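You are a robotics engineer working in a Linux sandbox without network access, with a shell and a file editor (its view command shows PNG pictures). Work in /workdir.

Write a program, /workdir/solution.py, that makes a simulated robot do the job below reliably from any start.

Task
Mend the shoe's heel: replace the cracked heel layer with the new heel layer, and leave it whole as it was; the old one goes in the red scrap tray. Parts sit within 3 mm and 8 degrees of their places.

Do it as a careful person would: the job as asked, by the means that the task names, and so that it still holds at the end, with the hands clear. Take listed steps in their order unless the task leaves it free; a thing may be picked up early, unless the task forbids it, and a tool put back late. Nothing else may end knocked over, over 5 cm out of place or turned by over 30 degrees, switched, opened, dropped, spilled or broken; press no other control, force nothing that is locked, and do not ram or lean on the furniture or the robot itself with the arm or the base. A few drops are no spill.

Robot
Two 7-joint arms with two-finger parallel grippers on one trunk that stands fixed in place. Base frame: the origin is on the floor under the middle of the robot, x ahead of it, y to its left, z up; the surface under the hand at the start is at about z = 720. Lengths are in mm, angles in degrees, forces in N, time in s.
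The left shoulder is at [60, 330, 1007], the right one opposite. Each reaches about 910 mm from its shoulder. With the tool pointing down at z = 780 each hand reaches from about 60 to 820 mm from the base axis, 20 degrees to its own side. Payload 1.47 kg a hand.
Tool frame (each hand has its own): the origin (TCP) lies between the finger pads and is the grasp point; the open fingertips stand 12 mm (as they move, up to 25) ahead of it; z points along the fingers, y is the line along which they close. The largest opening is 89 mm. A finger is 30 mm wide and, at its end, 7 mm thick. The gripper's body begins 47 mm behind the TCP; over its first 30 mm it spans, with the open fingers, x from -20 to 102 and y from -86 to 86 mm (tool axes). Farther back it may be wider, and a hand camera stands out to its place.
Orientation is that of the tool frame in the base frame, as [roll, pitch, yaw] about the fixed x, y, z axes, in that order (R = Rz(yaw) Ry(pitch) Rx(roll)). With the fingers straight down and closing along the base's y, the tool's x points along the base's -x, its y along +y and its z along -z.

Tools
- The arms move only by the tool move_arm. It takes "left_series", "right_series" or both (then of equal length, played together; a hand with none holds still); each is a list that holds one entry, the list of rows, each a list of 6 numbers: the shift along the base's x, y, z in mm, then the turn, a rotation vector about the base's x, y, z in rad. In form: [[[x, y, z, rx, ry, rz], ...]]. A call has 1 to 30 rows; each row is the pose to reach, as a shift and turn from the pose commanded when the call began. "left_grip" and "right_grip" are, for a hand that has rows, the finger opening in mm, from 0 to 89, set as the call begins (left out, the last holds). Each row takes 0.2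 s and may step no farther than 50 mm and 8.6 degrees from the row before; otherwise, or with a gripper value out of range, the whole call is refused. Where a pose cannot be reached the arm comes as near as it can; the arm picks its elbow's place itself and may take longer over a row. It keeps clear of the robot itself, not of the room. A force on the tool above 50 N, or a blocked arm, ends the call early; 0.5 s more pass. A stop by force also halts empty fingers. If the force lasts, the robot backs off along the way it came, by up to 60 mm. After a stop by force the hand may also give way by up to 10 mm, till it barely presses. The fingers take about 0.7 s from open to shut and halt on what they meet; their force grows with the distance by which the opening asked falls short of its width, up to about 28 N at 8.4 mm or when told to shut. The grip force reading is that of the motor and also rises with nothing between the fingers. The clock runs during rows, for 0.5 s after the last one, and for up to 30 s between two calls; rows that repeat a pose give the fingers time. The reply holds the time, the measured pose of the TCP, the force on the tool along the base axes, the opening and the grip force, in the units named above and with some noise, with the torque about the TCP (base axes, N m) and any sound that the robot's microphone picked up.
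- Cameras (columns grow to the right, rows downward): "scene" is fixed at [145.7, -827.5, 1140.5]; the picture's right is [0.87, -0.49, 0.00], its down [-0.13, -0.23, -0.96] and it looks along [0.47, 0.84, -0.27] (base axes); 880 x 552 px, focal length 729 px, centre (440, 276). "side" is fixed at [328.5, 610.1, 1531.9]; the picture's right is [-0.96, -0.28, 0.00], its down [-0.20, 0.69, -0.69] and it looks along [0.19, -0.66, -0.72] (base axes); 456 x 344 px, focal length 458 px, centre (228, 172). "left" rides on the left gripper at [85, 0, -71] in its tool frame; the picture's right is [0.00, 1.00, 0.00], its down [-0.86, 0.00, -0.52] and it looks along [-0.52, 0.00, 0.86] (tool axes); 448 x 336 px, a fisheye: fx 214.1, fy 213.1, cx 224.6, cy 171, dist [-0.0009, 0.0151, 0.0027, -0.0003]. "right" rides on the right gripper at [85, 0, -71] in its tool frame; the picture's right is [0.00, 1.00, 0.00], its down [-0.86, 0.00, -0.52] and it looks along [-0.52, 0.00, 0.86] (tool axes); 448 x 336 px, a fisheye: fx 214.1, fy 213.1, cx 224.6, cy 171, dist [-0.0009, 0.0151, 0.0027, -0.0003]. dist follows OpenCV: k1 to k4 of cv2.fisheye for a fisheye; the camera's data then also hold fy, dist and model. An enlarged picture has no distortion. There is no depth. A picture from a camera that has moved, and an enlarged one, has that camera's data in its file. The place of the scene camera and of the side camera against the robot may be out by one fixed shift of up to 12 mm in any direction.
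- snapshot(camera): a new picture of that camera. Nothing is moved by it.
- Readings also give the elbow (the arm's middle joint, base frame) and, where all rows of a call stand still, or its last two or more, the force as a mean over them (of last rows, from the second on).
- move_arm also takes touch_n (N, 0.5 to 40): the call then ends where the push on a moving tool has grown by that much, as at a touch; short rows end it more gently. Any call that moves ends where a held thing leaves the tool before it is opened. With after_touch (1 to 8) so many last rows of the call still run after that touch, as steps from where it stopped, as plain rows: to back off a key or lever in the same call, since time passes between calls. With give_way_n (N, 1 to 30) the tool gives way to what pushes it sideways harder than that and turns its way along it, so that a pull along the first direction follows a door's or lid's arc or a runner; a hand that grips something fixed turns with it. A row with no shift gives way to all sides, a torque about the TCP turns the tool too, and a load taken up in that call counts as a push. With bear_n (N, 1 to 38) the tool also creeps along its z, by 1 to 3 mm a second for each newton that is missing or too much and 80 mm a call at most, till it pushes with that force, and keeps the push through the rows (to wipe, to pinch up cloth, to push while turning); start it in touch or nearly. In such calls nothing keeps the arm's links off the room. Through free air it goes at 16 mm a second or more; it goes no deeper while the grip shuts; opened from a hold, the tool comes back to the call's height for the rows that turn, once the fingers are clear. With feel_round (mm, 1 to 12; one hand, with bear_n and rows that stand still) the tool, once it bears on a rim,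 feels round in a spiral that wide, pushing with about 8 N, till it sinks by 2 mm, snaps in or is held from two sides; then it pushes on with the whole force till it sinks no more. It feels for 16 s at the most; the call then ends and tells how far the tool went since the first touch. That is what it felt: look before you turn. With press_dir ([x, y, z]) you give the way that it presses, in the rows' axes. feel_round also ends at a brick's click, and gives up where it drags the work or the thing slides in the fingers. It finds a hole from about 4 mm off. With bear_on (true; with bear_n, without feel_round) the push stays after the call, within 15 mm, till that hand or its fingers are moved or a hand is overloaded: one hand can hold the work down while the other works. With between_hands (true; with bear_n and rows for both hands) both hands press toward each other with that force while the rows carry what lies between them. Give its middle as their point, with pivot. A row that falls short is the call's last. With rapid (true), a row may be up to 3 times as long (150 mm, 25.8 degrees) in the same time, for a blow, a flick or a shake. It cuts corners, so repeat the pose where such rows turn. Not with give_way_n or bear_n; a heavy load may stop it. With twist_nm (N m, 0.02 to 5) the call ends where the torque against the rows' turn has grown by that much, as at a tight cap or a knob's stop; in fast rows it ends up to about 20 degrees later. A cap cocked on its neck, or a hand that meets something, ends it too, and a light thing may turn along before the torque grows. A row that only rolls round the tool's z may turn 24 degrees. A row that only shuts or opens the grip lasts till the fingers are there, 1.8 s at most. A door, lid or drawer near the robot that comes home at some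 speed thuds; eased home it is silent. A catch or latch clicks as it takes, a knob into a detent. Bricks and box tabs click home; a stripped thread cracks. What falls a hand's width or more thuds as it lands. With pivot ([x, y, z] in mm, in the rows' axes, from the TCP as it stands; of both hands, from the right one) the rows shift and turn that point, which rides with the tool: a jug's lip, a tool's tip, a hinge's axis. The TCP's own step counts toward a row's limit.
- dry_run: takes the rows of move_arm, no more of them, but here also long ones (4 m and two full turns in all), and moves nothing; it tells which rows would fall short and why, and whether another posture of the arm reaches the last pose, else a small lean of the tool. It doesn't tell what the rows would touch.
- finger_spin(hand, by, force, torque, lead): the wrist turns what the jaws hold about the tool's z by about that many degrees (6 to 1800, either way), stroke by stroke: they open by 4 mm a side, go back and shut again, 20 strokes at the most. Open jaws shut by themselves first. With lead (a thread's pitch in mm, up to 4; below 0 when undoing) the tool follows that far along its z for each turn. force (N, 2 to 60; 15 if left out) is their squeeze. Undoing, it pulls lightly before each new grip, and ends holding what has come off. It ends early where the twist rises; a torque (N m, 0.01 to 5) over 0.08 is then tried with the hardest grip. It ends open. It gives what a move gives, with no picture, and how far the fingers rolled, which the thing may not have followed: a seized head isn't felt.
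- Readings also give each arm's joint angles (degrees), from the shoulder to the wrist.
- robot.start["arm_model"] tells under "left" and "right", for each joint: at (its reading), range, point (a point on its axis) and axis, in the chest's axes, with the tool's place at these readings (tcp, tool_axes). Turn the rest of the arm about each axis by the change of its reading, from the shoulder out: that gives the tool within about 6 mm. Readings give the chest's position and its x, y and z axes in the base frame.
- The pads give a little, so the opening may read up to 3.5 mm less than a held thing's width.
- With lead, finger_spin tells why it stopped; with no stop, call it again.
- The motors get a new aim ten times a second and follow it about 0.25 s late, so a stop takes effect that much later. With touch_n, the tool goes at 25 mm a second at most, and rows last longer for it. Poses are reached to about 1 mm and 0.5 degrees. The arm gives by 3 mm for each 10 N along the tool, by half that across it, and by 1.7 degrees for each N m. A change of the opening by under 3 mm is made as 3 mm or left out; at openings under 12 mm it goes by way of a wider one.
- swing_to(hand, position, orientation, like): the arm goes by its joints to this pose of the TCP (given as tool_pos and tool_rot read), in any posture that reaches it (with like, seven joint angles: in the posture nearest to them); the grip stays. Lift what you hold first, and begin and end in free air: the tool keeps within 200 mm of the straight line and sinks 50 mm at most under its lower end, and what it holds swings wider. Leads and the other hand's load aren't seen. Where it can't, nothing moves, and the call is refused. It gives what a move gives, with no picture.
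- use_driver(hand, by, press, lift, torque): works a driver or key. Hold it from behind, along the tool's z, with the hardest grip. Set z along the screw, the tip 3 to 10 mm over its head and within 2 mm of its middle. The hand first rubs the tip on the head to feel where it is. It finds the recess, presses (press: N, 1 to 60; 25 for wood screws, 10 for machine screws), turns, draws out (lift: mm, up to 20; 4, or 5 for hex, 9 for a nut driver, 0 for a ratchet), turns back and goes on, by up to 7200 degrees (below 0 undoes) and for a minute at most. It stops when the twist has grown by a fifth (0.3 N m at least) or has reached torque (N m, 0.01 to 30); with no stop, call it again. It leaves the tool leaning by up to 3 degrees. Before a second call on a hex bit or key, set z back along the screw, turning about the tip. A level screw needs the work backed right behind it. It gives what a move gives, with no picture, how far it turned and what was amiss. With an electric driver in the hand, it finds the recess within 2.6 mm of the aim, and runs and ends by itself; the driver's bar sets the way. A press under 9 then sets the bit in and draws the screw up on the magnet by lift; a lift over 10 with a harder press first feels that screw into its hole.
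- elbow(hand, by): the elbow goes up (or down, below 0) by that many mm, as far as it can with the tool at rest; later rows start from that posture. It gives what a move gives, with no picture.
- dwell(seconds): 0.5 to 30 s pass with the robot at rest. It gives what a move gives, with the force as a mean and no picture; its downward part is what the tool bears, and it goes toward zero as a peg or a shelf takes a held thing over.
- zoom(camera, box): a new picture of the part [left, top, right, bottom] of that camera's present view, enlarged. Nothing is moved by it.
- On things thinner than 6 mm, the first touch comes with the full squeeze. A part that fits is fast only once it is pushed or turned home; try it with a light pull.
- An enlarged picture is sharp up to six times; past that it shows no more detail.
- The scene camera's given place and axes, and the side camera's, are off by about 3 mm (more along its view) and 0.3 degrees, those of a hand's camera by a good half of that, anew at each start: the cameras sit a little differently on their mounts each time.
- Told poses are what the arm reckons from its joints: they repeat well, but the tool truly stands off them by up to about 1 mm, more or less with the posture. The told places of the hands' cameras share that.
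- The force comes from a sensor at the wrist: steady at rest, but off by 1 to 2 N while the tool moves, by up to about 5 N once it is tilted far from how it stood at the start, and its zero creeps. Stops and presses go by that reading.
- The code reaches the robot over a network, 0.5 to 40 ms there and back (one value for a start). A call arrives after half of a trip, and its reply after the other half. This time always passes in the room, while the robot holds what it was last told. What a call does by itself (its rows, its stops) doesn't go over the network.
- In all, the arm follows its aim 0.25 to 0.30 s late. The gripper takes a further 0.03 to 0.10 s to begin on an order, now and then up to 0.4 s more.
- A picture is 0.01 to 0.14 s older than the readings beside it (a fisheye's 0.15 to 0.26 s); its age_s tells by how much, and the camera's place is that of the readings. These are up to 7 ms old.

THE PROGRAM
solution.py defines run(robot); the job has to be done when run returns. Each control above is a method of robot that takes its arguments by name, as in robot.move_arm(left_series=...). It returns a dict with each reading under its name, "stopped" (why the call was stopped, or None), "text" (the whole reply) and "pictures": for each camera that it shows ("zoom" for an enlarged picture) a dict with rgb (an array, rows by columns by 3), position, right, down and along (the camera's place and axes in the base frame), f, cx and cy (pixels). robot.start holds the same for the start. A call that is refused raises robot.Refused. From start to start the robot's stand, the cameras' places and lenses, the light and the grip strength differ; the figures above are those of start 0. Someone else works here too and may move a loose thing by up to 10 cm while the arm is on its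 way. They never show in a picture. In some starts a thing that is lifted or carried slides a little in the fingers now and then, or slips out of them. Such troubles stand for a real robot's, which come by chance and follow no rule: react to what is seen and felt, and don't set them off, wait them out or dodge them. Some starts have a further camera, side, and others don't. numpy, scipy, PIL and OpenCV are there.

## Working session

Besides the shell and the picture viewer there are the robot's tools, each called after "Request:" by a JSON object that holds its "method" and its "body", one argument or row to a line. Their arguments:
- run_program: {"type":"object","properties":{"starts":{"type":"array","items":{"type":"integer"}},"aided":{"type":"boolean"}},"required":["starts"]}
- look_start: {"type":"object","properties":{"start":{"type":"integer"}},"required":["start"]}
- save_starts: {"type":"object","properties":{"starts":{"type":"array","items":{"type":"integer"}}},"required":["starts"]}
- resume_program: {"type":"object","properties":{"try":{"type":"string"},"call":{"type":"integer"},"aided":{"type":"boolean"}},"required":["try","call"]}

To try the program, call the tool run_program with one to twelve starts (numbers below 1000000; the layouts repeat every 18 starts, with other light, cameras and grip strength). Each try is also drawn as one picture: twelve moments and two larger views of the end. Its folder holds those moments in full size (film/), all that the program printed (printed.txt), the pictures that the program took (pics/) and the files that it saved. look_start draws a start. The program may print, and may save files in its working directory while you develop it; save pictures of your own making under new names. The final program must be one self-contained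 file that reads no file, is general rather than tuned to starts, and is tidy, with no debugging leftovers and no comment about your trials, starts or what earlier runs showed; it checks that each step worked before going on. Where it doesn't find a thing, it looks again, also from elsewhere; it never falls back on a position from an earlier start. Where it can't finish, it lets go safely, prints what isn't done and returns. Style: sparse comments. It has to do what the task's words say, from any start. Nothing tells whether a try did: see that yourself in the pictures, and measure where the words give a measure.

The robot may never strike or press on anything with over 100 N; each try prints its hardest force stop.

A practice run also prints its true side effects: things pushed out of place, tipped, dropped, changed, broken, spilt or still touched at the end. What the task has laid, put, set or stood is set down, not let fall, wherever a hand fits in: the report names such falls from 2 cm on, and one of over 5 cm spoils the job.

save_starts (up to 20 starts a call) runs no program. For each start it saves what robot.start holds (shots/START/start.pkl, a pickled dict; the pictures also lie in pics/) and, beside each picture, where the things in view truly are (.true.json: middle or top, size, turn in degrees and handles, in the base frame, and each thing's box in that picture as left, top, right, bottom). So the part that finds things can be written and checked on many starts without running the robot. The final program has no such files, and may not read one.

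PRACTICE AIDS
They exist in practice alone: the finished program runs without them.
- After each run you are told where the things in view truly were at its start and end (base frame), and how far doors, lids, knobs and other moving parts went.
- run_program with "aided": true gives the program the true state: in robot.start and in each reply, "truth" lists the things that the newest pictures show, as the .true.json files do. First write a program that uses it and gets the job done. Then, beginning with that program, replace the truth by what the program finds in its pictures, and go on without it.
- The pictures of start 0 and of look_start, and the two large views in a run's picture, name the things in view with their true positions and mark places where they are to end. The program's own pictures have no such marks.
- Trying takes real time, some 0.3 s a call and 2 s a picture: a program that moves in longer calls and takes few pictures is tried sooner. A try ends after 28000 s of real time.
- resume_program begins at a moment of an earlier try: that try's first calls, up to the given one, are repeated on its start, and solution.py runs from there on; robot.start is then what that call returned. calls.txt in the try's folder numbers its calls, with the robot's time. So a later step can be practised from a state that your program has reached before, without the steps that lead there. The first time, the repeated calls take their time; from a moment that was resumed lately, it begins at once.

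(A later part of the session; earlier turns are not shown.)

```bash
cd /workdir; cat src/a_geometry.py src/b_vision.py
```

```text
"""Mends the shoe's heel: cap off, cracked layer into the scrap tray, new layer on, cap pressed home."""
from contextlib import suppress
from functools import lru_cache
from itertools import islice, product

import cv2
import numpy as np
from scipy.spatial.transform import Rotation

UP = np.array([0.0, 0.0, 1.0])
TABLE_Z = 720.0
BOARD_THICKNESS, BOARD_RIM = 10.0, 9.0
HEEL_HEIGHT = 120.0
# The shoe on its stand, in the heel's frame: boxes, and upright ovals (x of the middle, half axes, z from and to).
SHOE_BOXES = (([0, -38, -92], [75, 38, -22]), ([75, -42, -72], [130, 42, -18]), ([-15, -3, 0], [17, 3, 5]))
SHOE_OVALS = ((0, 36, 38, -92, -22), (148, 76, 49, -55, -14), (46, 30, 20, -120, -90), (44, 88, 66, -120, -111))
RISER = ([-19, -19, -20], [19, 19, -9])  # the block under the new layer, in its frame
TRAY_SIZE, TRAY_FLOOR = np.array([130.0, 110.0, 28.0]), 4.0
WORKSPACE = ((200, -520), (760, 520))
MAP_STEP = 2.0

# A part's frame: origin in the middle of its upper face, x toward the straight edge, z out of that face.
WIDTH, LENGTH = 58.0, 56.0
THICKNESS = {"cap": 10.0, "old": 9.0, "new": 9.0, "heel": 9.0}
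CHAMFER = {"cap": 1.0, "old": 0.6, "new": 0.6, "heel": 0.6}
PEG_LENGTH = 14.5
HOLES = np.array([[-12.0, 0, 0], [14.0, 0, 0]])
COLOURS = {"cap": (0.74, 0.48, 0.6), "old": (1.6, 1.0, 1.18), "new": (2.8, 1.47, 1.23), "heel": (2.0, 0.91, 0.75)}
NAMES = {"cap": "heel cap", "old": "cracked layer", "new": "new layer", "heel": "heel"}

OPEN, GRIP = 68.0, 45.0
HOVER = 60.0
EYE = np.array([85.0, 0.0, -71.0])  # a hand's camera in its tool frame
MOST_DROP = 7.0  # how far the fingertips may stand out below a part that is set down
SIDE_GIVE = 0.15  # mm that the arm gives to each N across the tool
GOOD_FIT, FAIR_FIT = 0.66, 0.52  # to find a part, and to confirm it where it is known to be
TRIES = 12
SEAT_TRIES = ((0, 0), (1.3, 0), (-1.3, 0), (0, 1.3), (0, -1.3), (2.4, 0), (-2.4, 0), (1.4, 1.4), (-1.4, -1.4),
              (1.4, -1.4), (-1.4, 1.4))


class Trouble(Exception):
    """A step cannot be finished."""


class Setback(Exception):
    """A step went wrong and may be tried again."""


class Pose:
    def __init__(self, p, R=None):
        self.p = np.array(p, float)
        self.R = np.eye(3) if R is None else np.array(R, float)

    def __mul__(self, other):
        return Pose(self.p + self.R @ other.p, self.R @ other.R)

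    def inv(self):
        return Pose(-self.R.T @ self.p, self.R.T)

    def apply(self, points):
        return np.asarray(points, float) @ self.R.T + self.p

    def local(self, points):
        return (np.asarray(points, float) - self.p) @ self.R

    def shifted(self, by):
        return Pose(self.p + by, self.R)

    def raised(self, by):
        return Pose(self.p + by * UP, self.R)

    def backed(self, by):
        return Pose(self.p - by * self.R[:, 2], self.R)

    def at_height(self, z):
        return Pose([self.p[0], self.p[1], z], self.R)

    def levelled(self):
        return Pose(self.p, turn("z", self.yaw))

    @property
    def yaw(self):
        return np.degrees(np.arctan2(self.R[1, 0] - self.R[0, 1], self.R[0, 0] + self.R[1, 1]))

    @property
    def tilt(self):
        return np.degrees(np.arccos(np.clip(self.R[2, 2], -1, 1)))


def turn(axis, degrees):
    return Rotation.from_euler(axis, degrees, degrees=True).as_matrix()


def pointing_down(p, yaw, lean=0.0):
    return Pose(p, turn("z", yaw) @ turn("y", 180 + lean))


def angle_between(a, b):
    return np.degrees(Rotation.from_matrix(a.R.T @ b.R).magnitude())


def distance(a, b):
    return np.linalg.norm(a.p - b.p)


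def unit(v):
    return v / (np.linalg.norm(v, axis=-1, keepdims=True) + 1e-12)


def grid(*axes):
    return np.stack(np.meshgrid(*axes, indexing="ij"), -1).reshape(-1, len(axes))


def box_gap(points, low, high):
    return np.maximum(np.subtract(low, points), np.subtract(points, high)).max(-1)


def tip_reach(opening):
    """How far the fingertips stand ahead of the TCP."""
    return float(np.interp(opening, [0, 30, 50, 58, 64, 70, 80, 89], [25, 25, 23.5, 22.4, 21.1, 19.6, 16.4, 12]))


def outline(step):
    """Points round a part and their outward normals."""
    r = WIDTH / 2
    centre = r - LENGTH / 2
    a = np.radians(np.linspace(90, 270, int(np.pi * r / step)))
    normals = [np.c_[np.cos(a), np.sin(a)]]
    points = [normals[0] * r + [centre, 0]]
    along = np.arange(centre + step, LENGTH / 2 - 1.5, step)
    for side in (-1, 1):
        points.append(np.c_[along, np.full(len(along), side * r)])
        normals.append(np.tile([0.0, side], (len(along), 1)))
    across = np.linspace(2 - r, r - 2, int(WIDTH / step))
    points.append(np.c_[np.full(len(across), LENGTH / 2), across])
    normals.append(np.tile([1.0, 0.0], (len(across), 1)))
    return [np.c_[np.vstack(v), np.zeros(sum(map(len, v)))] for v in (points, normals)]


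def turned_over(kind):
    return Pose(-THICKNESS[kind] * UP, turn("x", 180))


def facing(kind, part, eye):
    """A part's frame laid in whichever of its two faces is turned to an eye."""
    return part if part.local(eye)[2] > -THICKNESS[kind] / 2 else part * turned_over(kind)


def middle(kind, part):
    return part.apply(-THICKNESS[kind] / 2 * UP)


def rim_points(kind):
    rim = outline(6.0)[0]
    return np.vstack([rim, rim - THICKNESS[kind] * UP])


def outline_gap(points):
    """How far points (in a part's frame) lie outside its outline."""
    x, y = points[..., 0], points[..., 1]
    return np.maximum(x - LENGTH / 2, np.hypot(np.minimum(x - (WIDTH - LENGTH) / 2, 0), y) - WIDTH / 2)


def face_points(step, margin):
    points = grid(np.arange(-28, 29, step), np.arange(-28, 29, step), [0.0])
    return points[outline_gap(points) < -margin]


def surroundings(part, margin):
    reach = WIDTH / 2 + margin + 8
    return part.apply(grid([-reach, 0, reach], [-reach, 0, reach], [-10, 0]))


class View:
    """A picture of a hand's camera, with what the hand itself hides in it."""

    def __init__(self, picture, tool, opening, offset, load=None):
        self.picture, self.tool, self.opening, self.load = picture, tool, opening, load
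        self.position = np.array(picture["position"], float) + tool.R @ offset
        self.axes = np.array([picture[k] for k in ("right", "down", "along")], float)
        self.rgb = picture["rgb"].astype(np.float32)
        self.smooth = cv2.GaussianBlur(self.rgb, (0, 0), 0.9)
        self._tensor = None

    def project(self, points):
        return project(self.picture, (np.asarray(points, float) - self.position) @ self.axes.T)

    def scale(self, point):
        """Pixels per millimetre at a point."""
        return self.picture["f"] / np.linalg.norm(point - self.position)

    def shows(self, points):
        q = self.project(points)
        rows, cols = self.rgb.shape[:2]
        seen = (q > 3).all(-1) & (q < [cols - 4, rows - 4]).all(-1)
        seen &= unit(points - self.position) @ self.axes[2] > 0.45
        tip, half = tip_reach(self.opening), self.opening / 2
        boxes = [([-45, -100, -140], [38, 100, -43])]
        for low, high in (([-16.5, half - 1, tip - 46], [16.5, half + 9, tip + 1.5]),
                          ([-17, half, tip - 50], [17, half + 16, tip - 12]),
                          ([-19, half + 1, -60], [19, half + 24, tip - 30]),
                          ([-19, half + 1, -80], [19, 90, tip - 48])):
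            boxes += [(low, high), ([low[0], -high[1], low[2]], [high[0], -low[1], high[2]])]
        eye = self.tool.local(self.position)
        ray = self.tool.local(points) - eye + 1e-9
        if self.load is not None:
            corners = self.load.apply(grid([-31, 31], [-32, 32], [-12, 2]))
            boxes.append((corners.min(0), corners.max(0)))
        for low, high in boxes:
            a, b = (np.array(low) - eye) / ray, (np.array(high) - eye) / ray
            enter, leave = np.minimum(a, b).max(-1), np.maximum(a, b).min(-1)
            seen &= ~((enter < leave) & (enter < 1) & (leave > 0))
        return seen

    def colours(self, points):
        return sample(self.smooth, self.project(points))

    def edge_strength(self, q, normal):
        """From 0 to 1: how clearly an edge with this normal passes each pixel."""
        if self._tensor is None:
            image = np.log(cv2.GaussianBlur(self.rgb, (0, 0), 1.8) + 25)
            gx, gy = np.gradient(image, axis=1), np.gradient(image, axis=0)
            self._tensor = np.dstack([(gx * gx).sum(2), (gx * gy).sum(2), (gy * gy).sum(2)])
        j = sample(self._tensor, q)
        nx, ny = normal[..., 0], normal[..., 1]
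        across = np.maximum(j[..., 0] * nx * nx + 2 * j[..., 1] * nx * ny + j[..., 2] * ny * ny, 0)
        s = np.maximum(np.sqrt(across) - 1.5 * np.sqrt(np.maximum(j[..., 0] + j[..., 2] - across, 0)), 0)
        return s / (s + 0.04)


def project(camera, local):
    x, y, z = local[..., 0], local[..., 1], local[..., 2]
    if camera.get("model") == "fisheye":
        r = np.hypot(x, y) + 1e-9
        t = np.arctan2(r, z)
        k = t * (1 + sum(c * t ** (2 * i + 2) for i, c in enumerate(camera["dist"]))) / r
    else:
        k = 1 / np.maximum(z, 1e-3)
    return np.stack([camera["cx"] + camera["f"] * k * x, camera["cy"] + camera.get("fy", camera["f"]) * k * y], -1)


def sample(image, q):
    flat = np.asarray(q, np.float32).reshape(-1, 2)
    rows = -(-len(flat) // 512)
    padded = np.zeros((max(rows, 1) * 512, 2), np.float32)
    padded[:len(flat)] = np.clip(flat, -10, 5000) - 0.5
    out = cv2.remap(image, padded.reshape(-1, 512, 2), None, cv2.INTER_LINEAR, borderMode=cv2.BORDER_REPLICATE)
    return out.reshape(len(padded), -1)[:len(flat)].reshape(*np.shape(q)[:-1], -1)


def image_normals(view, points, tangents):
    q = view.project(points)
    t = unit(view.project(points + 0.2 * tangents) - q)
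    return q, np.stack([t[..., 1], -t[..., 0]], -1)


def part_edges(kind, eye, step):
    """The edges of a part that an eye (in the part's frame) sees: points, tangents and weights."""
    c, depth = CHAMFER[kind], THICKNESS[kind]
    if eye[2] < -depth / 2:
        over = turned_over(kind)
        points, tangents, weights = part_edges(kind, over.local(eye), step)
        return over.apply(points), tangents @ over.R.T, weights
    rim, normal = outline(step)
    tangent = np.cross(UP, normal)
    facing = ((eye - rim) * normal).sum(1) / max(eye[2], 1.0)
    wall = facing > 0
    upper = np.where((facing < -1)[:, None], rim - c * normal, rim - c * UP)
    lower = np.where((facing > 1)[:, None], rim - c * normal - depth * UP, rim - (depth - c) * UP)
    crease = facing > 0.2
    points = [upper[~wall], lower[wall], (rim - c * UP)[crease]]
    tangents = [tangent[~wall], tangent[wall], tangent[crease]]
    faint = 0.3 if kind == "heel" else 1.0
    weight = np.where(normal[:, 0] > 0.9, faint, 1.0)
    weights = [weight[~wall], faint * weight[wall], 0.4 * weight[crease]]
    return np.vstack(points), np.vstack(tangents), np.concatenate(weights)


def nearest_edges(view, q, normal, reach):
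    """Along each normal, the offset in pixels to the most likely edge, and its clearness."""
    s = np.arange(-np.ceil(reach) - 2, np.ceil(reach) + 2.1, 0.5)
    along = np.stack([-normal[:, 1], normal[:, 0]], -1)
    line = q[:, None] + s[None, :, None] * normal[:, None]
    profile = sum(sample(view.smooth, line + d * along[:, None]) for d in (-2, 0, 2)) / 3
    slope = np.linalg.norm(profile[:, 3:] - profile[:, :-3], axis=2) / 1.5
    s = (s[3:] + s[:-3]) / 2
    contrast = slope / (profile[:, 2:-1].mean(2) + 25)
    clear = (contrast ** 2 / (contrast ** 2 + 0.035 ** 2))[:, 1:-1]
    peak = (slope[:, 1:-1] >= slope[:, :-2]) & (slope[:, 1:-1] > slope[:, 2:])
    merit = peak * clear * contrast[:, 1:-1] ** 0.3 * np.exp(-0.5 * (s[1:-1] / (0.7 * reach)) ** 2)
    i, row = merit.argmax(1) + 1, np.arange(len(q))
    a, b, c = slope[row, i - 1], slope[row, i], slope[row, i + 1]
    fine = np.clip(0.25 * (a - c) / np.minimum(a - 2 * b + c, -1e-6), -0.25, 0.25)
    return s[i] + fine, clear[row, i - 1] * peak[row, i - 1]


def fit_edges(view, edges, start, sigma, reaches, masked=True):
    """Moves a pose till the model's edges lie on those in the picture; returns it and the share that agrees.

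    sigma: how far each of the shifts (mm) and turns (degrees) in the model's axes may be expected to go."""
    pose, agreement = start, 0.0
    prior = 1 / np.asarray(sigma, float) ** 2
    for reach in reaches:
        local, tangent, weight = edges(pose.local(view.position))
        seen = view.shows(pose.apply(local)) if masked else np.ones(len(local), bool)
        if seen.mean() < 0.4:
            return pose, 0.0
        local, tangent, weight = local[seen], tangent[seen], weight[seen]
        points, px = pose.apply(local), view.scale(pose.p)
        q, normal = image_normals(view, points, tangent @ pose.R.T)
        offset, clear = nearest_edges(view, q, normal, max(reach * px, 1.5))
        slope = np.stack([((view.project(points + 0.1 * e) - q) * normal).sum(1) for e in pose.R.T], 1) * 10 / px
        rows, errors = np.c_[slope, np.radians(np.cross(local, slope))], offset / px
        gone = np.r_[pose.R.T @ (pose.p - start.p), Rotation.from_matrix(start.R.T @ pose.R).as_rotvec(degrees=True)]
        change = np.zeros(6)
        for _ in range(5):
            w = 4 * weight * clear / (1 + ((errors - rows @ change) / (0.3 * reach)) ** 2) ** 1.5
            change = np.linalg.solve(rows.T * w @ rows + np.diag(prior), rows.T * w @ errors - prior * gone)
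        pose = pose * Pose(change[:3], Rotation.from_rotvec(change[3:], degrees=True).as_matrix())
        agreement = (weight * clear * np.exp(-0.5 * ((errors - rows @ change) / 0.3) ** 2)).sum() / weight.sum()
    return pose, agreement


def finger_edges(opening):
    """The fingers' outlines in the tool frame."""
    tip, half = tip_reach(opening) - 1.7, opening / 2
    points, tangents = [], []
    for a, b, n in (((-11, half, tip - 0.5), (11, half, tip - 0.5), 16),
                    ((-14.35, half, tip - 36), (-14.35, half, tip - 4), 20),
                    ((14.15, half + 2.8, tip), (14.15, half + 5.5, tip), 6)):
        for side in (-1, 1):
            line = np.linspace(a, b, n) * [1, side, 1]
            points.append(line)
            tangents.append(np.tile(unit(line[-1] - line[0]), (n, 1)))
    return np.vstack(points), np.vstack(tangents), np.ones(sum(map(len, points)))


def steps(extent, step):
    n = int(np.ceil(extent / step))
    return np.linspace(-extent, extent, 2 * n + 1) if n else np.zeros(1)


def likely_poses(view, edges, start, shifts, turns, count, masked=True):
    """The best few of a grid of poses, by how well their edges are seen."""
    found = []
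    for rotation in turns:
        pose = Pose(start.p, start.R @ rotation)
        local, tangent, weight = edges(pose.local(view.position))
        points = pose.apply(local)
        weight = weight * (view.shows(points) if masked else 1)
        _, normal = image_normals(view, points, tangent @ pose.R.T)
        score = view.edge_strength(view.project(points + shifts[:, None]), normal) @ weight / (weight.sum() + 1e-9)
        found += [(score[i], pose.shifted(shifts[i])) for i in np.argsort(-score)[:12]]
    best = []
    for _, pose in sorted(found, key=lambda f: -f[0]):
        if all(distance(pose, b) > 2.5 or angle_between(pose, b) > 6 for b in best):
            best.append(pose)
            if len(best) == count:
                break
    return best


def search_shifts(view, point, aside, deep, coarse):
    """Shifts across the line of sight and along it."""
    ray = unit(point - view.position)
    right = unit(np.cross(view.axes[1], ray))
    across = steps(aside, 1.2 * coarse)
    along = steps(deep, coarse * np.linalg.norm(point - view.position) / 35)
    return grid(across, across, along) @ np.array([right, np.cross(ray, right), ray])


def camera_offset(view):
    """How far the camera truly sits from its told place, from where it sees the pads; None if they are unclear."""
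    def edges(_):
        return finger_edges(view.opening)

    shifts = grid(*[steps(6, 1.0)] * 3) @ view.tool.R.T
    fits = [fit_edges(view, edges, pose, [5, 5, 5, 0.01, 0.01, 0.01], (1.5, 1, 0.7, 0.7), masked=False)
            for pose in likely_poses(view, edges, view.tool, shifts, [np.eye(3)], 5, masked=False)]
    pose, agreement = max(fits, key=lambda f: f[1])
    return -view.tool.local(pose.p) if agreement > 0.7 else None


def fit_part(view, kind, guess, aside=6.0, deep=4.0, yaw=5.0, pitch=0.0, roll=0.0, squeeze=1.0):
    """Looks for a part within these bounds (mm, degrees) of a guess; returns its pose and how well that agrees."""
    def edges(step):
        def seen_from(eye):
            points, tangents, weights = part_edges(kind, eye, step)
            return points * squeeze, tangents, weights
        return seen_from

    coarse = 2.0 if max(pitch, roll) > 20 else 1.0
    turns = [turn("zyx", a) for a in grid(steps(yaw, 4 * coarse), steps(pitch, 5 * coarse), steps(roll, 5 * coarse))]
    seeds = likely_poses(view, edges(3.0), guess, search_shifts(view, guess.p, aside, deep, coarse), turns, 10)
    sigma = [6, 6, 6, max(roll, 0.05), max(pitch, 0.05), 6]
    return max((fit_edges(view, edges(1.5), seed, sigma, (2 * coarse, 2, 1.5, 1, 0.7, 0.7)) for seed in seeds),
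               key=lambda f: f[1])
```

```bash
cd /workdir; cat src/c_search.py src/d_hand.py
```

```text
def is_green(rgb):
    r, g, b = np.moveaxis(rgb, -1, 0)
    return (g > 1.2 * r + 4) & (g > 1.03 * b) & (g > 25)


def is_red(rgb):
    r, g, b = np.moveaxis(rgb, -1, 0)
    return (r > 2.1 * g + 10) & (r > 1.8 * b) & (b > 0.6 * g)


def colour_gap(rgb, green, kind):
    """How unlike a colour is to a part's, both taken against the board's green; shade counts less than hue."""
    d = np.log((rgb + 2) / (green + 2) / COLOURS[kind])
    shade = d.mean(-1, keepdims=True)
    return np.hypot(shade[..., 0] / 0.35, np.linalg.norm(d - shade, axis=-1) / 0.09)


def face_colour(view, pose):
    points = pose.apply(face_points(4, 4))
    seen = view.shows(points)
    return np.median(view.colours(points[seen] if seen.sum() > 10 else points), 0)


def green_round(view, face, usual):
    """The board's colour in the light that falls round a part."""
    rim, normal = outline(4.0)
    ring = face.apply(rim + 12 * normal - 10 * UP)
    rgb = view.colours(ring)
    green = rgb[view.shows(ring) & is_green(rgb)]
    return np.median(green, 0) if len(green) > 10 else usual


def true_frame(view, kind, part):
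    """Layers are alike on both faces, but the cap has holes only in its underside."""
    if kind != "cap":
        return part if part.tilt < 100 else part * turned_over(kind)
    face = facing(kind, part, view.position)
    if unit(face.local(view.position))[2] < 0.4 or not view.shows(face.apply(HOLES)).all():
        return part
    spot, shifts = grid([-1, 0, 1], [-1, 0, 1], [0]), grid(steps(2, 1), steps(2, 1), [0])
    dark = view.colours(face.apply(HOLES[:, None, None] + shifts[:, None] + spot)).mean((2, 3)).min(1)
    plain = np.median(view.colours(face.apply(HOLES[:, None] + 5 * spot)).mean(2), 1)
    return face * turned_over(kind) if (dark / plain).mean() < 0.66 else face


def top_view(view, area, z):
    """The picture as seen from straight above at one height: places, colours and what is in sight."""
    xs, ys = (np.arange(low, high, MAP_STEP) for low, high in zip(*area))
    points = grid(xs, ys, [z]).reshape(len(xs), len(ys), 3)
    return points, view.colours(points), view.shows(points)


def rectangles(points, mask, seen):
    """The mask's patches, largest first: pose (x along the long side), size and whether it is wholly in sight."""
    mask = cv2.morphologyEx((mask & seen).astype(np.uint8), cv2.MORPH_OPEN, np.ones((3, 3), np.uint8))
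    count, labels, stats, _ = cv2.connectedComponentsWithStats(mask)
    by_hidden = cv2.dilate((~seen).astype(np.uint8), np.ones((5, 5), np.uint8)) > 0
    for i in sorted(range(1, count), key=lambda i: -stats[i, cv2.CC_STAT_AREA])[:3]:
        patch = labels == i
        centre, size, angle = cv2.minAreaRect(points[patch][:, :2].astype(np.float32))
        pose = Pose([*centre, points[0, 0, 2]], turn("z", angle if size[0] > size[1] else angle + 90))
        yield pose, np.sort(size)[::-1], (patch & by_hidden).sum() < 20


def find_board(view):
    """The board's pose, size and colour, or None."""
    points, rgb, seen = top_view(view, WORKSPACE, TABLE_Z + BOARD_THICKNESS)
    green = is_green(rgb) & seen
    for pose, size, _ in rectangles(points, green, seen):
        if size[0] > 300 and size[1] > 150:
            return pose, size, np.median(rgb[green], 0)
    return None


def find_tray(view, area, z):
    points, rgb, seen = top_view(view, area, z + TRAY_SIZE[2] / 2)
    for pose, size, whole in rectangles(points, is_red(rgb), seen):
        if whole and (abs(size - TRAY_SIZE[:2] - 8) < 22).all():
            return pose.at_height(z)
    return None


def part_candidates(view, kind, green, area, z, count=3):
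    """Where something of a part's outline and colour may lie on this height: (score, pose), best first."""
    points, rgb, seen = top_view(view, area, z + THICKNESS[kind])
    image = np.log(cv2.GaussianBlur(rgb, (0, 0), 0.8) + 25)
    gx, gy = np.gradient(image, axis=0), np.gradient(image, axis=1)
    pad = int(45 / MAP_STEP)
    edges = []
    for a in np.radians(np.arange(0, 180, 15)):
        across = np.linalg.norm(gx * np.cos(a) + gy * np.sin(a), axis=2)
        along = np.linalg.norm(gy * np.cos(a) - gx * np.sin(a), axis=2)
        s = np.maximum(across - 1.5 * along, 0).astype(np.float32)
        edges.append(np.pad(np.where(seen, s / (s + 0.05), np.float32(0.2)), pad))
    rim, normal = outline(3.0)
    yaws, scores = np.arange(0, 360, 8), []
    for yaw in yaws:
        cells = np.round((rim @ turn("z", yaw).T)[:, :2] / MAP_STEP).astype(int) + pad
        ways = np.round((np.degrees(np.arctan2(normal[:, 1], normal[:, 0])) + yaw) / 15).astype(int) % 12
        scores.append(sum(edges[w][i:i + seen.shape[0], j:j + seen.shape[1]] for (i, j), w in zip(cells, ways)))
    likeness = np.exp(-0.5 * (colour_gap(rgb, green, kind) / 3) ** 2) * seen
    score = np.max(scores, 0) / len(rim) * cv2.blur(likeness, (int(40 / MAP_STEP) | 1,) * 2)
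    found = []
    for _ in range(count):
        cell = np.unravel_index(score.argmax(), score.shape)
        found.append((score[cell], Pose(points[cell], turn("z", yaws[np.argmax([s[cell] for s in scores])]))))
        score[np.linalg.norm(points - points[cell], axis=2) < 15] = 0
    return found


class Hand:
    """One arm with its gripper and camera."""

    def __init__(self, robot, side):
        self.robot, self.side, self.reply = robot, side, robot.start
        self.sign = 1 if side == "left" else -1
        self.wrist_middle = 155.0 if side == "left" else -145.0
        self.lens = robot.start["pictures"][side]
        axes = np.array([self.lens[k] for k in ("right", "down", "along")], float)
        self.mount = self.pose.inv() * Pose(self.lens["position"], axes.T)
        self.offset = np.zeros(3)
        self.held = self.load = None
        self.sounds = []
        self.wound = False

    def read(self, name):
        return np.array(self.reply[f"{self.side}_{name}"], float)

    @property
    def pose(self):
        return Pose(self.read("tool_pos"), turn("xyz", self.read("tool_rot")))

    @property
    def opening(self):
        return float(self.read("grip_width"))

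    @property
    def force(self):
        return self.read("ft_force")

    def heard(self, sound):
        return any(sound in line for line in self.sounds)

    def grips(self):
        return WIDTH - 7 < self.opening < WIDTH + 3 and self.read("grip_force") > 8

    def holds_by_sides(self):
        return abs(self.load.R[1, 1]) > 0.7

    def heading(self, pose):
        """The tool's turn about the vertical, counted the way that the wrist can wind."""
        yaw = (pose * pointing_down(np.zeros(3), 0)).yaw
        return self.wrist_middle + (yaw - self.wrist_middle + 180) % 360 - 180

    def path(self, goals, pace, turn_pace=8.0):
        poses = [self.pose]
        for goal in goals:
            ends = []
            for pose in (poses[-1], goal):
                heading = self.heading(pose)
                lean = Rotation.from_matrix(turn("z", -heading) @ pose.R @ turn("y", 180)).as_rotvec(degrees=True)
                ends.append(np.r_[pose.p, heading, lean])
            way = ends[1] - ends[0]
            count = max(np.linalg.norm(way[:3]) / pace, (abs(way[3]) + np.linalg.norm(way[4:])) / turn_pace, 1)
            for v in np.linspace(*ends, int(np.ceil(count)) + 1)[1:]:
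                lean = Rotation.from_rotvec(v[4:], degrees=True).as_matrix()
                poses.append(Pose(v[:3], turn("z", v[3]) @ lean @ turn("y", 180)))
        return poses

    def series(self, rows):
        return {f"{self.side}_series": [[[float(v) for v in row] for row in rows]]}

    def take(self, reply):
        """Keeps a reply's readings and checks that the load is still there; returns whether the call was stopped."""
        self.reply = reply
        self.sounds += [line for line in reply["text"].splitlines() if line.startswith("heard")]
        if self.held and ("left the tool" in (reply["stopped"] or "") or not self.grips()):
            self.held = self.load = None
            raise Setback("it slipped out of the fingers")
        return bool(reply["stopped"])

    def play(self, rows, grip=None, touch=None):
        """Returns whether the rows ended at a touch."""
        options = {} if touch is None else {"touch_n": touch}
        if grip is not None:
            options[f"{self.side}_grip"] = float(grip)
        try:
            stopped = self.take(self.robot.move_arm(**self.series(rows), **options))
        except self.robot.Refused:
            raise Setback("the arm refused a move") from None
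        if stopped and touch is None:
            raise Setback("the arm was stopped")
        return stopped

    def move(self, *goals, pace=35.0, grip=None, touch=None):
        """Returns whether it ended at a touch."""
        poses = self.path(goals, pace)
        for first in range(0, len(poses) - 1, 20):
            rows = [row_between(poses[first], pose) for pose in poses[first + 1:first + 21]]
            if first + 21 >= len(poses):
                rows += rows[-1:] * 2
            if self.play(rows, grip, touch):
                return True
        if distance(self.pose, goals[-1]) > 8 or angle_between(self.pose, goals[-1]) > 4:
            self.wound = True
            raise Setback("the arm fell short")
        return False

    def unwind(self):
        """Rises, and swings the arm back into the posture that it had at the start."""
        position, orientation, joints = (list(self.robot.start[f"{self.side}_{name}"])
                                         for name in ("tool_pos", "tool_rot", "joint angles"))
        rise = max(position[2] - 60 - self.pose.p[2], 0)
        self.play([[0, 0, z, 0, 0, 0] for z in np.linspace(0, rise, int(rise / 35) + 2)])
        self.wound = False
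        with suppress(self.robot.Refused):
            self.take(self.robot.swing_to(hand=self.side, position=position, orientation=orientation, like=joints))

    def nudge(self, shift=(0, 0, 0), grip=None):
        """A step from the pose last commanded, for use in contact."""
        self.play([[*shift, 0, 0, 0]] * 3, grip)

    def bear(self, at_rest, step, done):
        """Pushes (step below 0) or pulls along the vertical till done(force, height gained), giving way sideways.

        It ends with the load taken off; returns whether it was done before the arm's limit."""
        start, sent = self.pose.p, np.zeros(3)
        for count in range(40):
            force = self.force - at_rest
            finished = done(force[2], self.pose.p[2] - start[2])
            if finished or abs(force[2]) > 42:
                break
            shift = np.r_[SIDE_GIVE * force[:2], step if count else 0.0]
            self.nudge(shift)
            sent += shift
        if abs(force[2]) > 3:
            self.nudge(self.pose.p - start - sent)
        return finished

    def reaches(self, *goals):
        if any(abs(self.heading(goal) - self.wrist_middle) > 160 for goal in goals):
            return False
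        poses = next(p for p in (self.path(goals, 35 * k, 8 * k) for k in range(1, 20)) if len(p) <= 31)
        rows = [row_between(poses[0], pose) for pose in poses[1:]]
        return "fall short" not in self.robot.dry_run(**self.series(rows))["text"]

    def look(self, points=None):
        """The whole picture, or an enlarged one of these points; None if they are out of sight."""
        if points is None:
            picture = self.robot.snapshot(camera=self.side)["pictures"][self.side]
        else:
            q = project(self.lens, (self.pose * self.mount).local(points))
            low, high = (np.clip(v, 0, self.lens["rgb"].shape[1::-1]) for v in (q.min(0), q.max(0)))
            if (high - low < 16).any():
                return None
            picture = self.robot.zoom(camera=self.side, box=[int(v) for v in (*low, *high)])["pictures"]["zoom"]
        return View(picture, self.pose, self.opening, self.offset, self.load)


def row_between(start, end):
    return [*(end.p - start.p), *Rotation.from_matrix(end.R @ start.R.T).as_rotvec()]


def gripper_points():
    """Points of the open gripper (tool frame), and the room that each needs."""
    tip, half = tip_reach(WIDTH), OPEN / 2
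    boxes = (([-15, half, tip - 20], [15, half + 8, tip]),
             ([-15, half, tip - 46], [15, half + 15, tip - 20]),
             ([-12, half, -45], [12, half + 32, tip - 46]),
             ([-12, 30, -85], [12, 86, -45]),
             ([-30, 0, -160], [30, 56, -47]),
             ([-58, 0, -130], [-30, 20, -90]),
             ([30, 0, -115], [102, 14, -58]),
             ([-40, 0, -250], [40, 40, -160]))
    points = np.vstack([grid(*[np.linspace(a, b, int((b - a) / 12) + 2) for a, b in zip(*box)]) for box in boxes])
    points = np.vstack([points, points * [1, -1, 1]])
    return points, np.clip((tip - points[:, 2]) / 4, 0.5, 6)


def grip_pose(kind, spin=0, lean=0, x=None, short=2.2):
    """A tool pose in a part's frame, with the fingers' lowest corner at x and just short of its far face."""
    x = 4 * (spin % 180 == 0) if x is None else x
    corner = Pose([-15 * np.sign(lean), 0, tip_reach(WIDTH)])
    return pointing_down([x, 0, short - THICKNESS[kind]], spin, lean) * corner.inv()


@lru_cache(None)
def grip_options(kind):
    """The ways to take a part from either face, the plainest first."""
    options = []
    for lean, (spin, cost) in product((0, 18, -18, 32, -32, 46, 56), ((0, 0), (180, 1.5), (90, 2), (270, 2))):
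        for x, short in product((4, 14, 23, -5) if spin % 180 == 0 else (0,), (2.2, 4.5)):
            options.append((cost + abs(lean) / 6 + abs(x - 4) / 15 + 1.5 * (x < 0) + 2 * short, grip_pose(kind, spin, lean, x, short)))
    grips = [grip for _, grip in sorted(options, key=lambda o: o[0])]
    return grips + [turned_over(kind) * grip for grip in grips]
```

```bash
cd /workdir; cat src/e_bench.py
```

```text
class Bench:
    """What is known of the things on the table. The heel's frame lies in its bare top, x toward the toe."""

    def __init__(self):
        self.board = self.board_size = self.green = self.heel = self.tray = self.riser = None
        self.floor = TABLE_Z + BOARD_THICKNESS
        self.stack = ["old", "cap"]
        self.loose = {}
        self.gripper, self.room = gripper_points()

    @property
    def stack_height(self):
        return sum(THICKNESS[kind] for kind in self.stack)

    @property
    def top_kind(self):
        return self.stack[-1] if self.stack else "heel"

    @property
    def top(self):
        return self.heel.raised(self.stack_height)

    @property
    def safe_z(self):
        return self.floor + HEEL_HEIGHT + 36

    def area(self, margin):
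        corners = self.board.apply(grid([-0.5, 0.5], [-0.5, 0.5], [0]) * [*self.board_size, 0])[:, :2]
        return corners.min(0) - margin, corners.max(0) + margin

    def landing_levels(self):
        """The areas and heights where a fallen part may have come to rest."""
        low, high = self.area(110)
        shoe = self.heel.apply(grid([-80, 270], [-90, 90], [0]))[:, :2]
        on_shoe = [((shoe.min(0), shoe.max(0)), self.heel.p[2] + z) for z in (-16, 12)]
        return [((low + [55, 0], high), self.floor + 2)] + on_shoe

    def over_heel(self, part):
        x, y, z = self.heel.local(part.p)
        return np.hypot(x, y) < 30 and z > -5

    def off_board(self, points):
        return (abs(self.board.local(points)[:, :2]) - self.board_size / 2 - BOARD_RIM).max(1)

    def off_tray(self, points):
        return (abs(self.tray.local(points)[:, :2]) - TRAY_SIZE[:2] / 2).max(1)

    def in_tray(self, kind, part):
        points = part.apply(rim_points(kind))
        return self.off_tray(points).max() < 3 and middle(kind, part)[2] < self.floor + TRAY_SIZE[2] - 6

    def ground(self, points):
        z = np.where(self.off_board(points) < 0, self.floor, self.floor - BOARD_THICKNESS)
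        return z if self.tray is None else z + TRAY_FLOOR * (self.off_tray(points) < 0)

    def settled(self, kind, part, eye):
        """A measured pose, made level and moved along the line of sight onto the ground where it is nearly so."""
        for face in (Pose(np.zeros(3)), turned_over(kind)):
            if (part * face).tilt < 3:
                part = (part * face).levelled() * face
        points = part.apply(rim_points(kind) * [0.8, 0.8, 1])
        gap = (points[:, 2] - self.ground(points)).min()
        ray = unit(part.p - eye)
        return part.shifted(ray / min(ray[2], -0.8) * -gap) if -14 < gap < 2.5 else part

    def gaps(self, points, without):
        """How far points are from everything but one part."""
        z = points[:, 2] - self.floor
        behind_board = np.maximum(self.area(80)[1][0] - points[:, 0], z - 120)
        gaps = [z + BOARD_THICKNESS, np.maximum(self.off_board(points), z), behind_board]
        if self.tray is not None:
            off = self.off_tray(points)
            gaps += [np.maximum(abs(off + 2) - 2, z - TRAY_SIZE[2]), np.maximum(off, z - TRAY_FLOOR)]
        if self.riser is not None:
            gaps.append(box_gap(self.riser.local(points), *RISER))
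        p = self.heel.local(points)
        z = p[:, 2]
        gaps += [box_gap(p, *box) for box in SHOE_BOXES]
        for x, a, b, low, high in SHOE_OVALS:
            gaps.append(np.max([(np.hypot((p[:, 0] - x) / a, p[:, 1] / b) - 1) * min(a, b), low - z, z - high], 0))
        height = sum(THICKNESS[kind] for kind in self.stack if kind != without)
        gaps.append(np.max([outline_gap(p), z - height, -30 - z], 0))
        for kind, part in self.loose.items():
            if kind != without:
                p = part.local(points)
                gaps.append(np.max([outline_gap(p), p[:, 2], -THICKNESS[kind] - p[:, 2]], 0))
        return np.min(gaps, 0)

    def fits(self, tool, kind, spare=0.0):
        """Whether the gripper has room at a pose and on its way there."""
        above = tool.backed(HOVER)
        poses = [tool, tool.backed(HOVER / 3), tool.backed(HOVER * 2 / 3), above, above.raised(40), above.raised(80)]
        room = self.room + spare * (self.room > 3)
        return tool.R[2, 2] < -0.3 and all((self.gaps(pose.apply(self.gripper), kind) > room).all() for pose in poses)

    def in_sight(self, tool, kind, part):
        """Whether nothing on the table hides much of a part from the camera of a tool."""
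        eye = tool.apply(EYE)
        rim = facing(kind, part, eye).apply(outline(15.0)[0])
        gaps = [self.gaps(rim + share * (eye - rim), kind) for share in np.linspace(0.06, 0.6, 10)]
        return (np.min(gaps, 0) > -1).mean() > 0.8

    def grips(self, kind, part):
        """The grips that have room at a part, first those that keep it in sight and have room to spare."""
        grips = [grip for grip in grip_options(kind) if self.fits(part * grip, kind)]
        return sorted(grips, key=lambda grip: (not self.in_sight(part * grip, kind, part),
                                               not self.fits(part * grip, kind, spare=6)))

    def roomy_goals(self, kind, grip, goals, drop=2.0):
        """The goals at which a grip has room, first those with room to spare; on the heel it has to be upright."""
        tight = []
        for goal in goals:
            tool = (goal * grip).raised(drop)
            if (tool.tilt > 170 or not self.over_heel(goal)) and self.fits(tool, kind):
                if self.fits(tool, kind, spare=6):
                    yield goal
                else:
                    tight.append(goal)
        yield from tight

    def clear_height(self, tool, load):
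        """The TCP's height at which a tool so turned passes over everything with its load."""
        points = self.gripper if load is None else np.vstack([self.gripper, load.apply(outline(6.0)[0] - 5 * UP)])
        return tool.p[2] + self.safe_z - tool.apply(points)[:, 2].min()

    def detour(self, start, goal):
        """Points that lead a load past the shoe rather than over it."""
        a, b = self.heel.local(start.p), self.heel.local(goal.p)
        if max(a[0], b[0]) < 45 or np.hypot(*(a - b)[:2]) < 80:
            return []
        side = 100 * np.sign(self.heel.local(np.zeros(3))[1])
        return [self.heel.apply([min(end[0], 230), side, 0]) for end in (a, b) if end[1] / side < 0.9]

    def free_spots(self, kind, near):
        """A few places on the board with room round a part: near a point, and well away from the table's edge."""
        low, high = self.area(-45)
        spots = grid(*[np.arange(a, b, 8.0) for a, b in zip(low, high)], [self.floor])
        cost = np.linalg.norm(spots[:, :2] - near[:2], axis=1) + 2 * np.maximum(low[0] + 60 - spots[:, 0], 0)
        ring = outline(12.0)[0] * 1.75 + 5 * UP
        found = []
        for spot in spots[np.argsort(cost)]:
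            if all(np.linalg.norm(spot - other) > 45 for other in found) and self.gaps(spot + ring, kind).min() > 0:
                plain = Pose(spot + THICKNESS[kind] * UP, self.heel.R) * grip_pose(kind)
                if self.fits(plain, kind, spare=8):
                    found.append(spot)
            if len(found) == 5:
                break
        return found

    def resting_poses(self, kind, near):
        return [Pose(spot + THICKNESS[kind] * UP, turn("z", self.heel.yaw + spin))
                for spot in self.free_spots(kind, near) for spin in (0, 180, 90, 270)]

    def meeting_poses(self, side):
        """Poses of a part in free air between the hands, with its upper face turned to one side."""
        for x, swing, spin in product((450, 510, 400), (0, 25, -25), (0, 90, 180, 270)):
            yield Pose([x, 0, self.safe_z + 130], turn("z", swing) @ turn("x", -90 * side) @ turn("z", spin))

    def tray_poses(self, kind):
        place = self.tray.p + (TRAY_FLOOR + THICKNESS[kind]) * UP
        spins = sorted(range(-180, 180, 15), key=lambda spin: abs(spin - 1))
        return [Pose(place, turn("z", self.heel.yaw + spin)) for spin in spins]

    def seat_poses(self, kind):
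        return [self.top.raised(THICKNESS[kind])]
```

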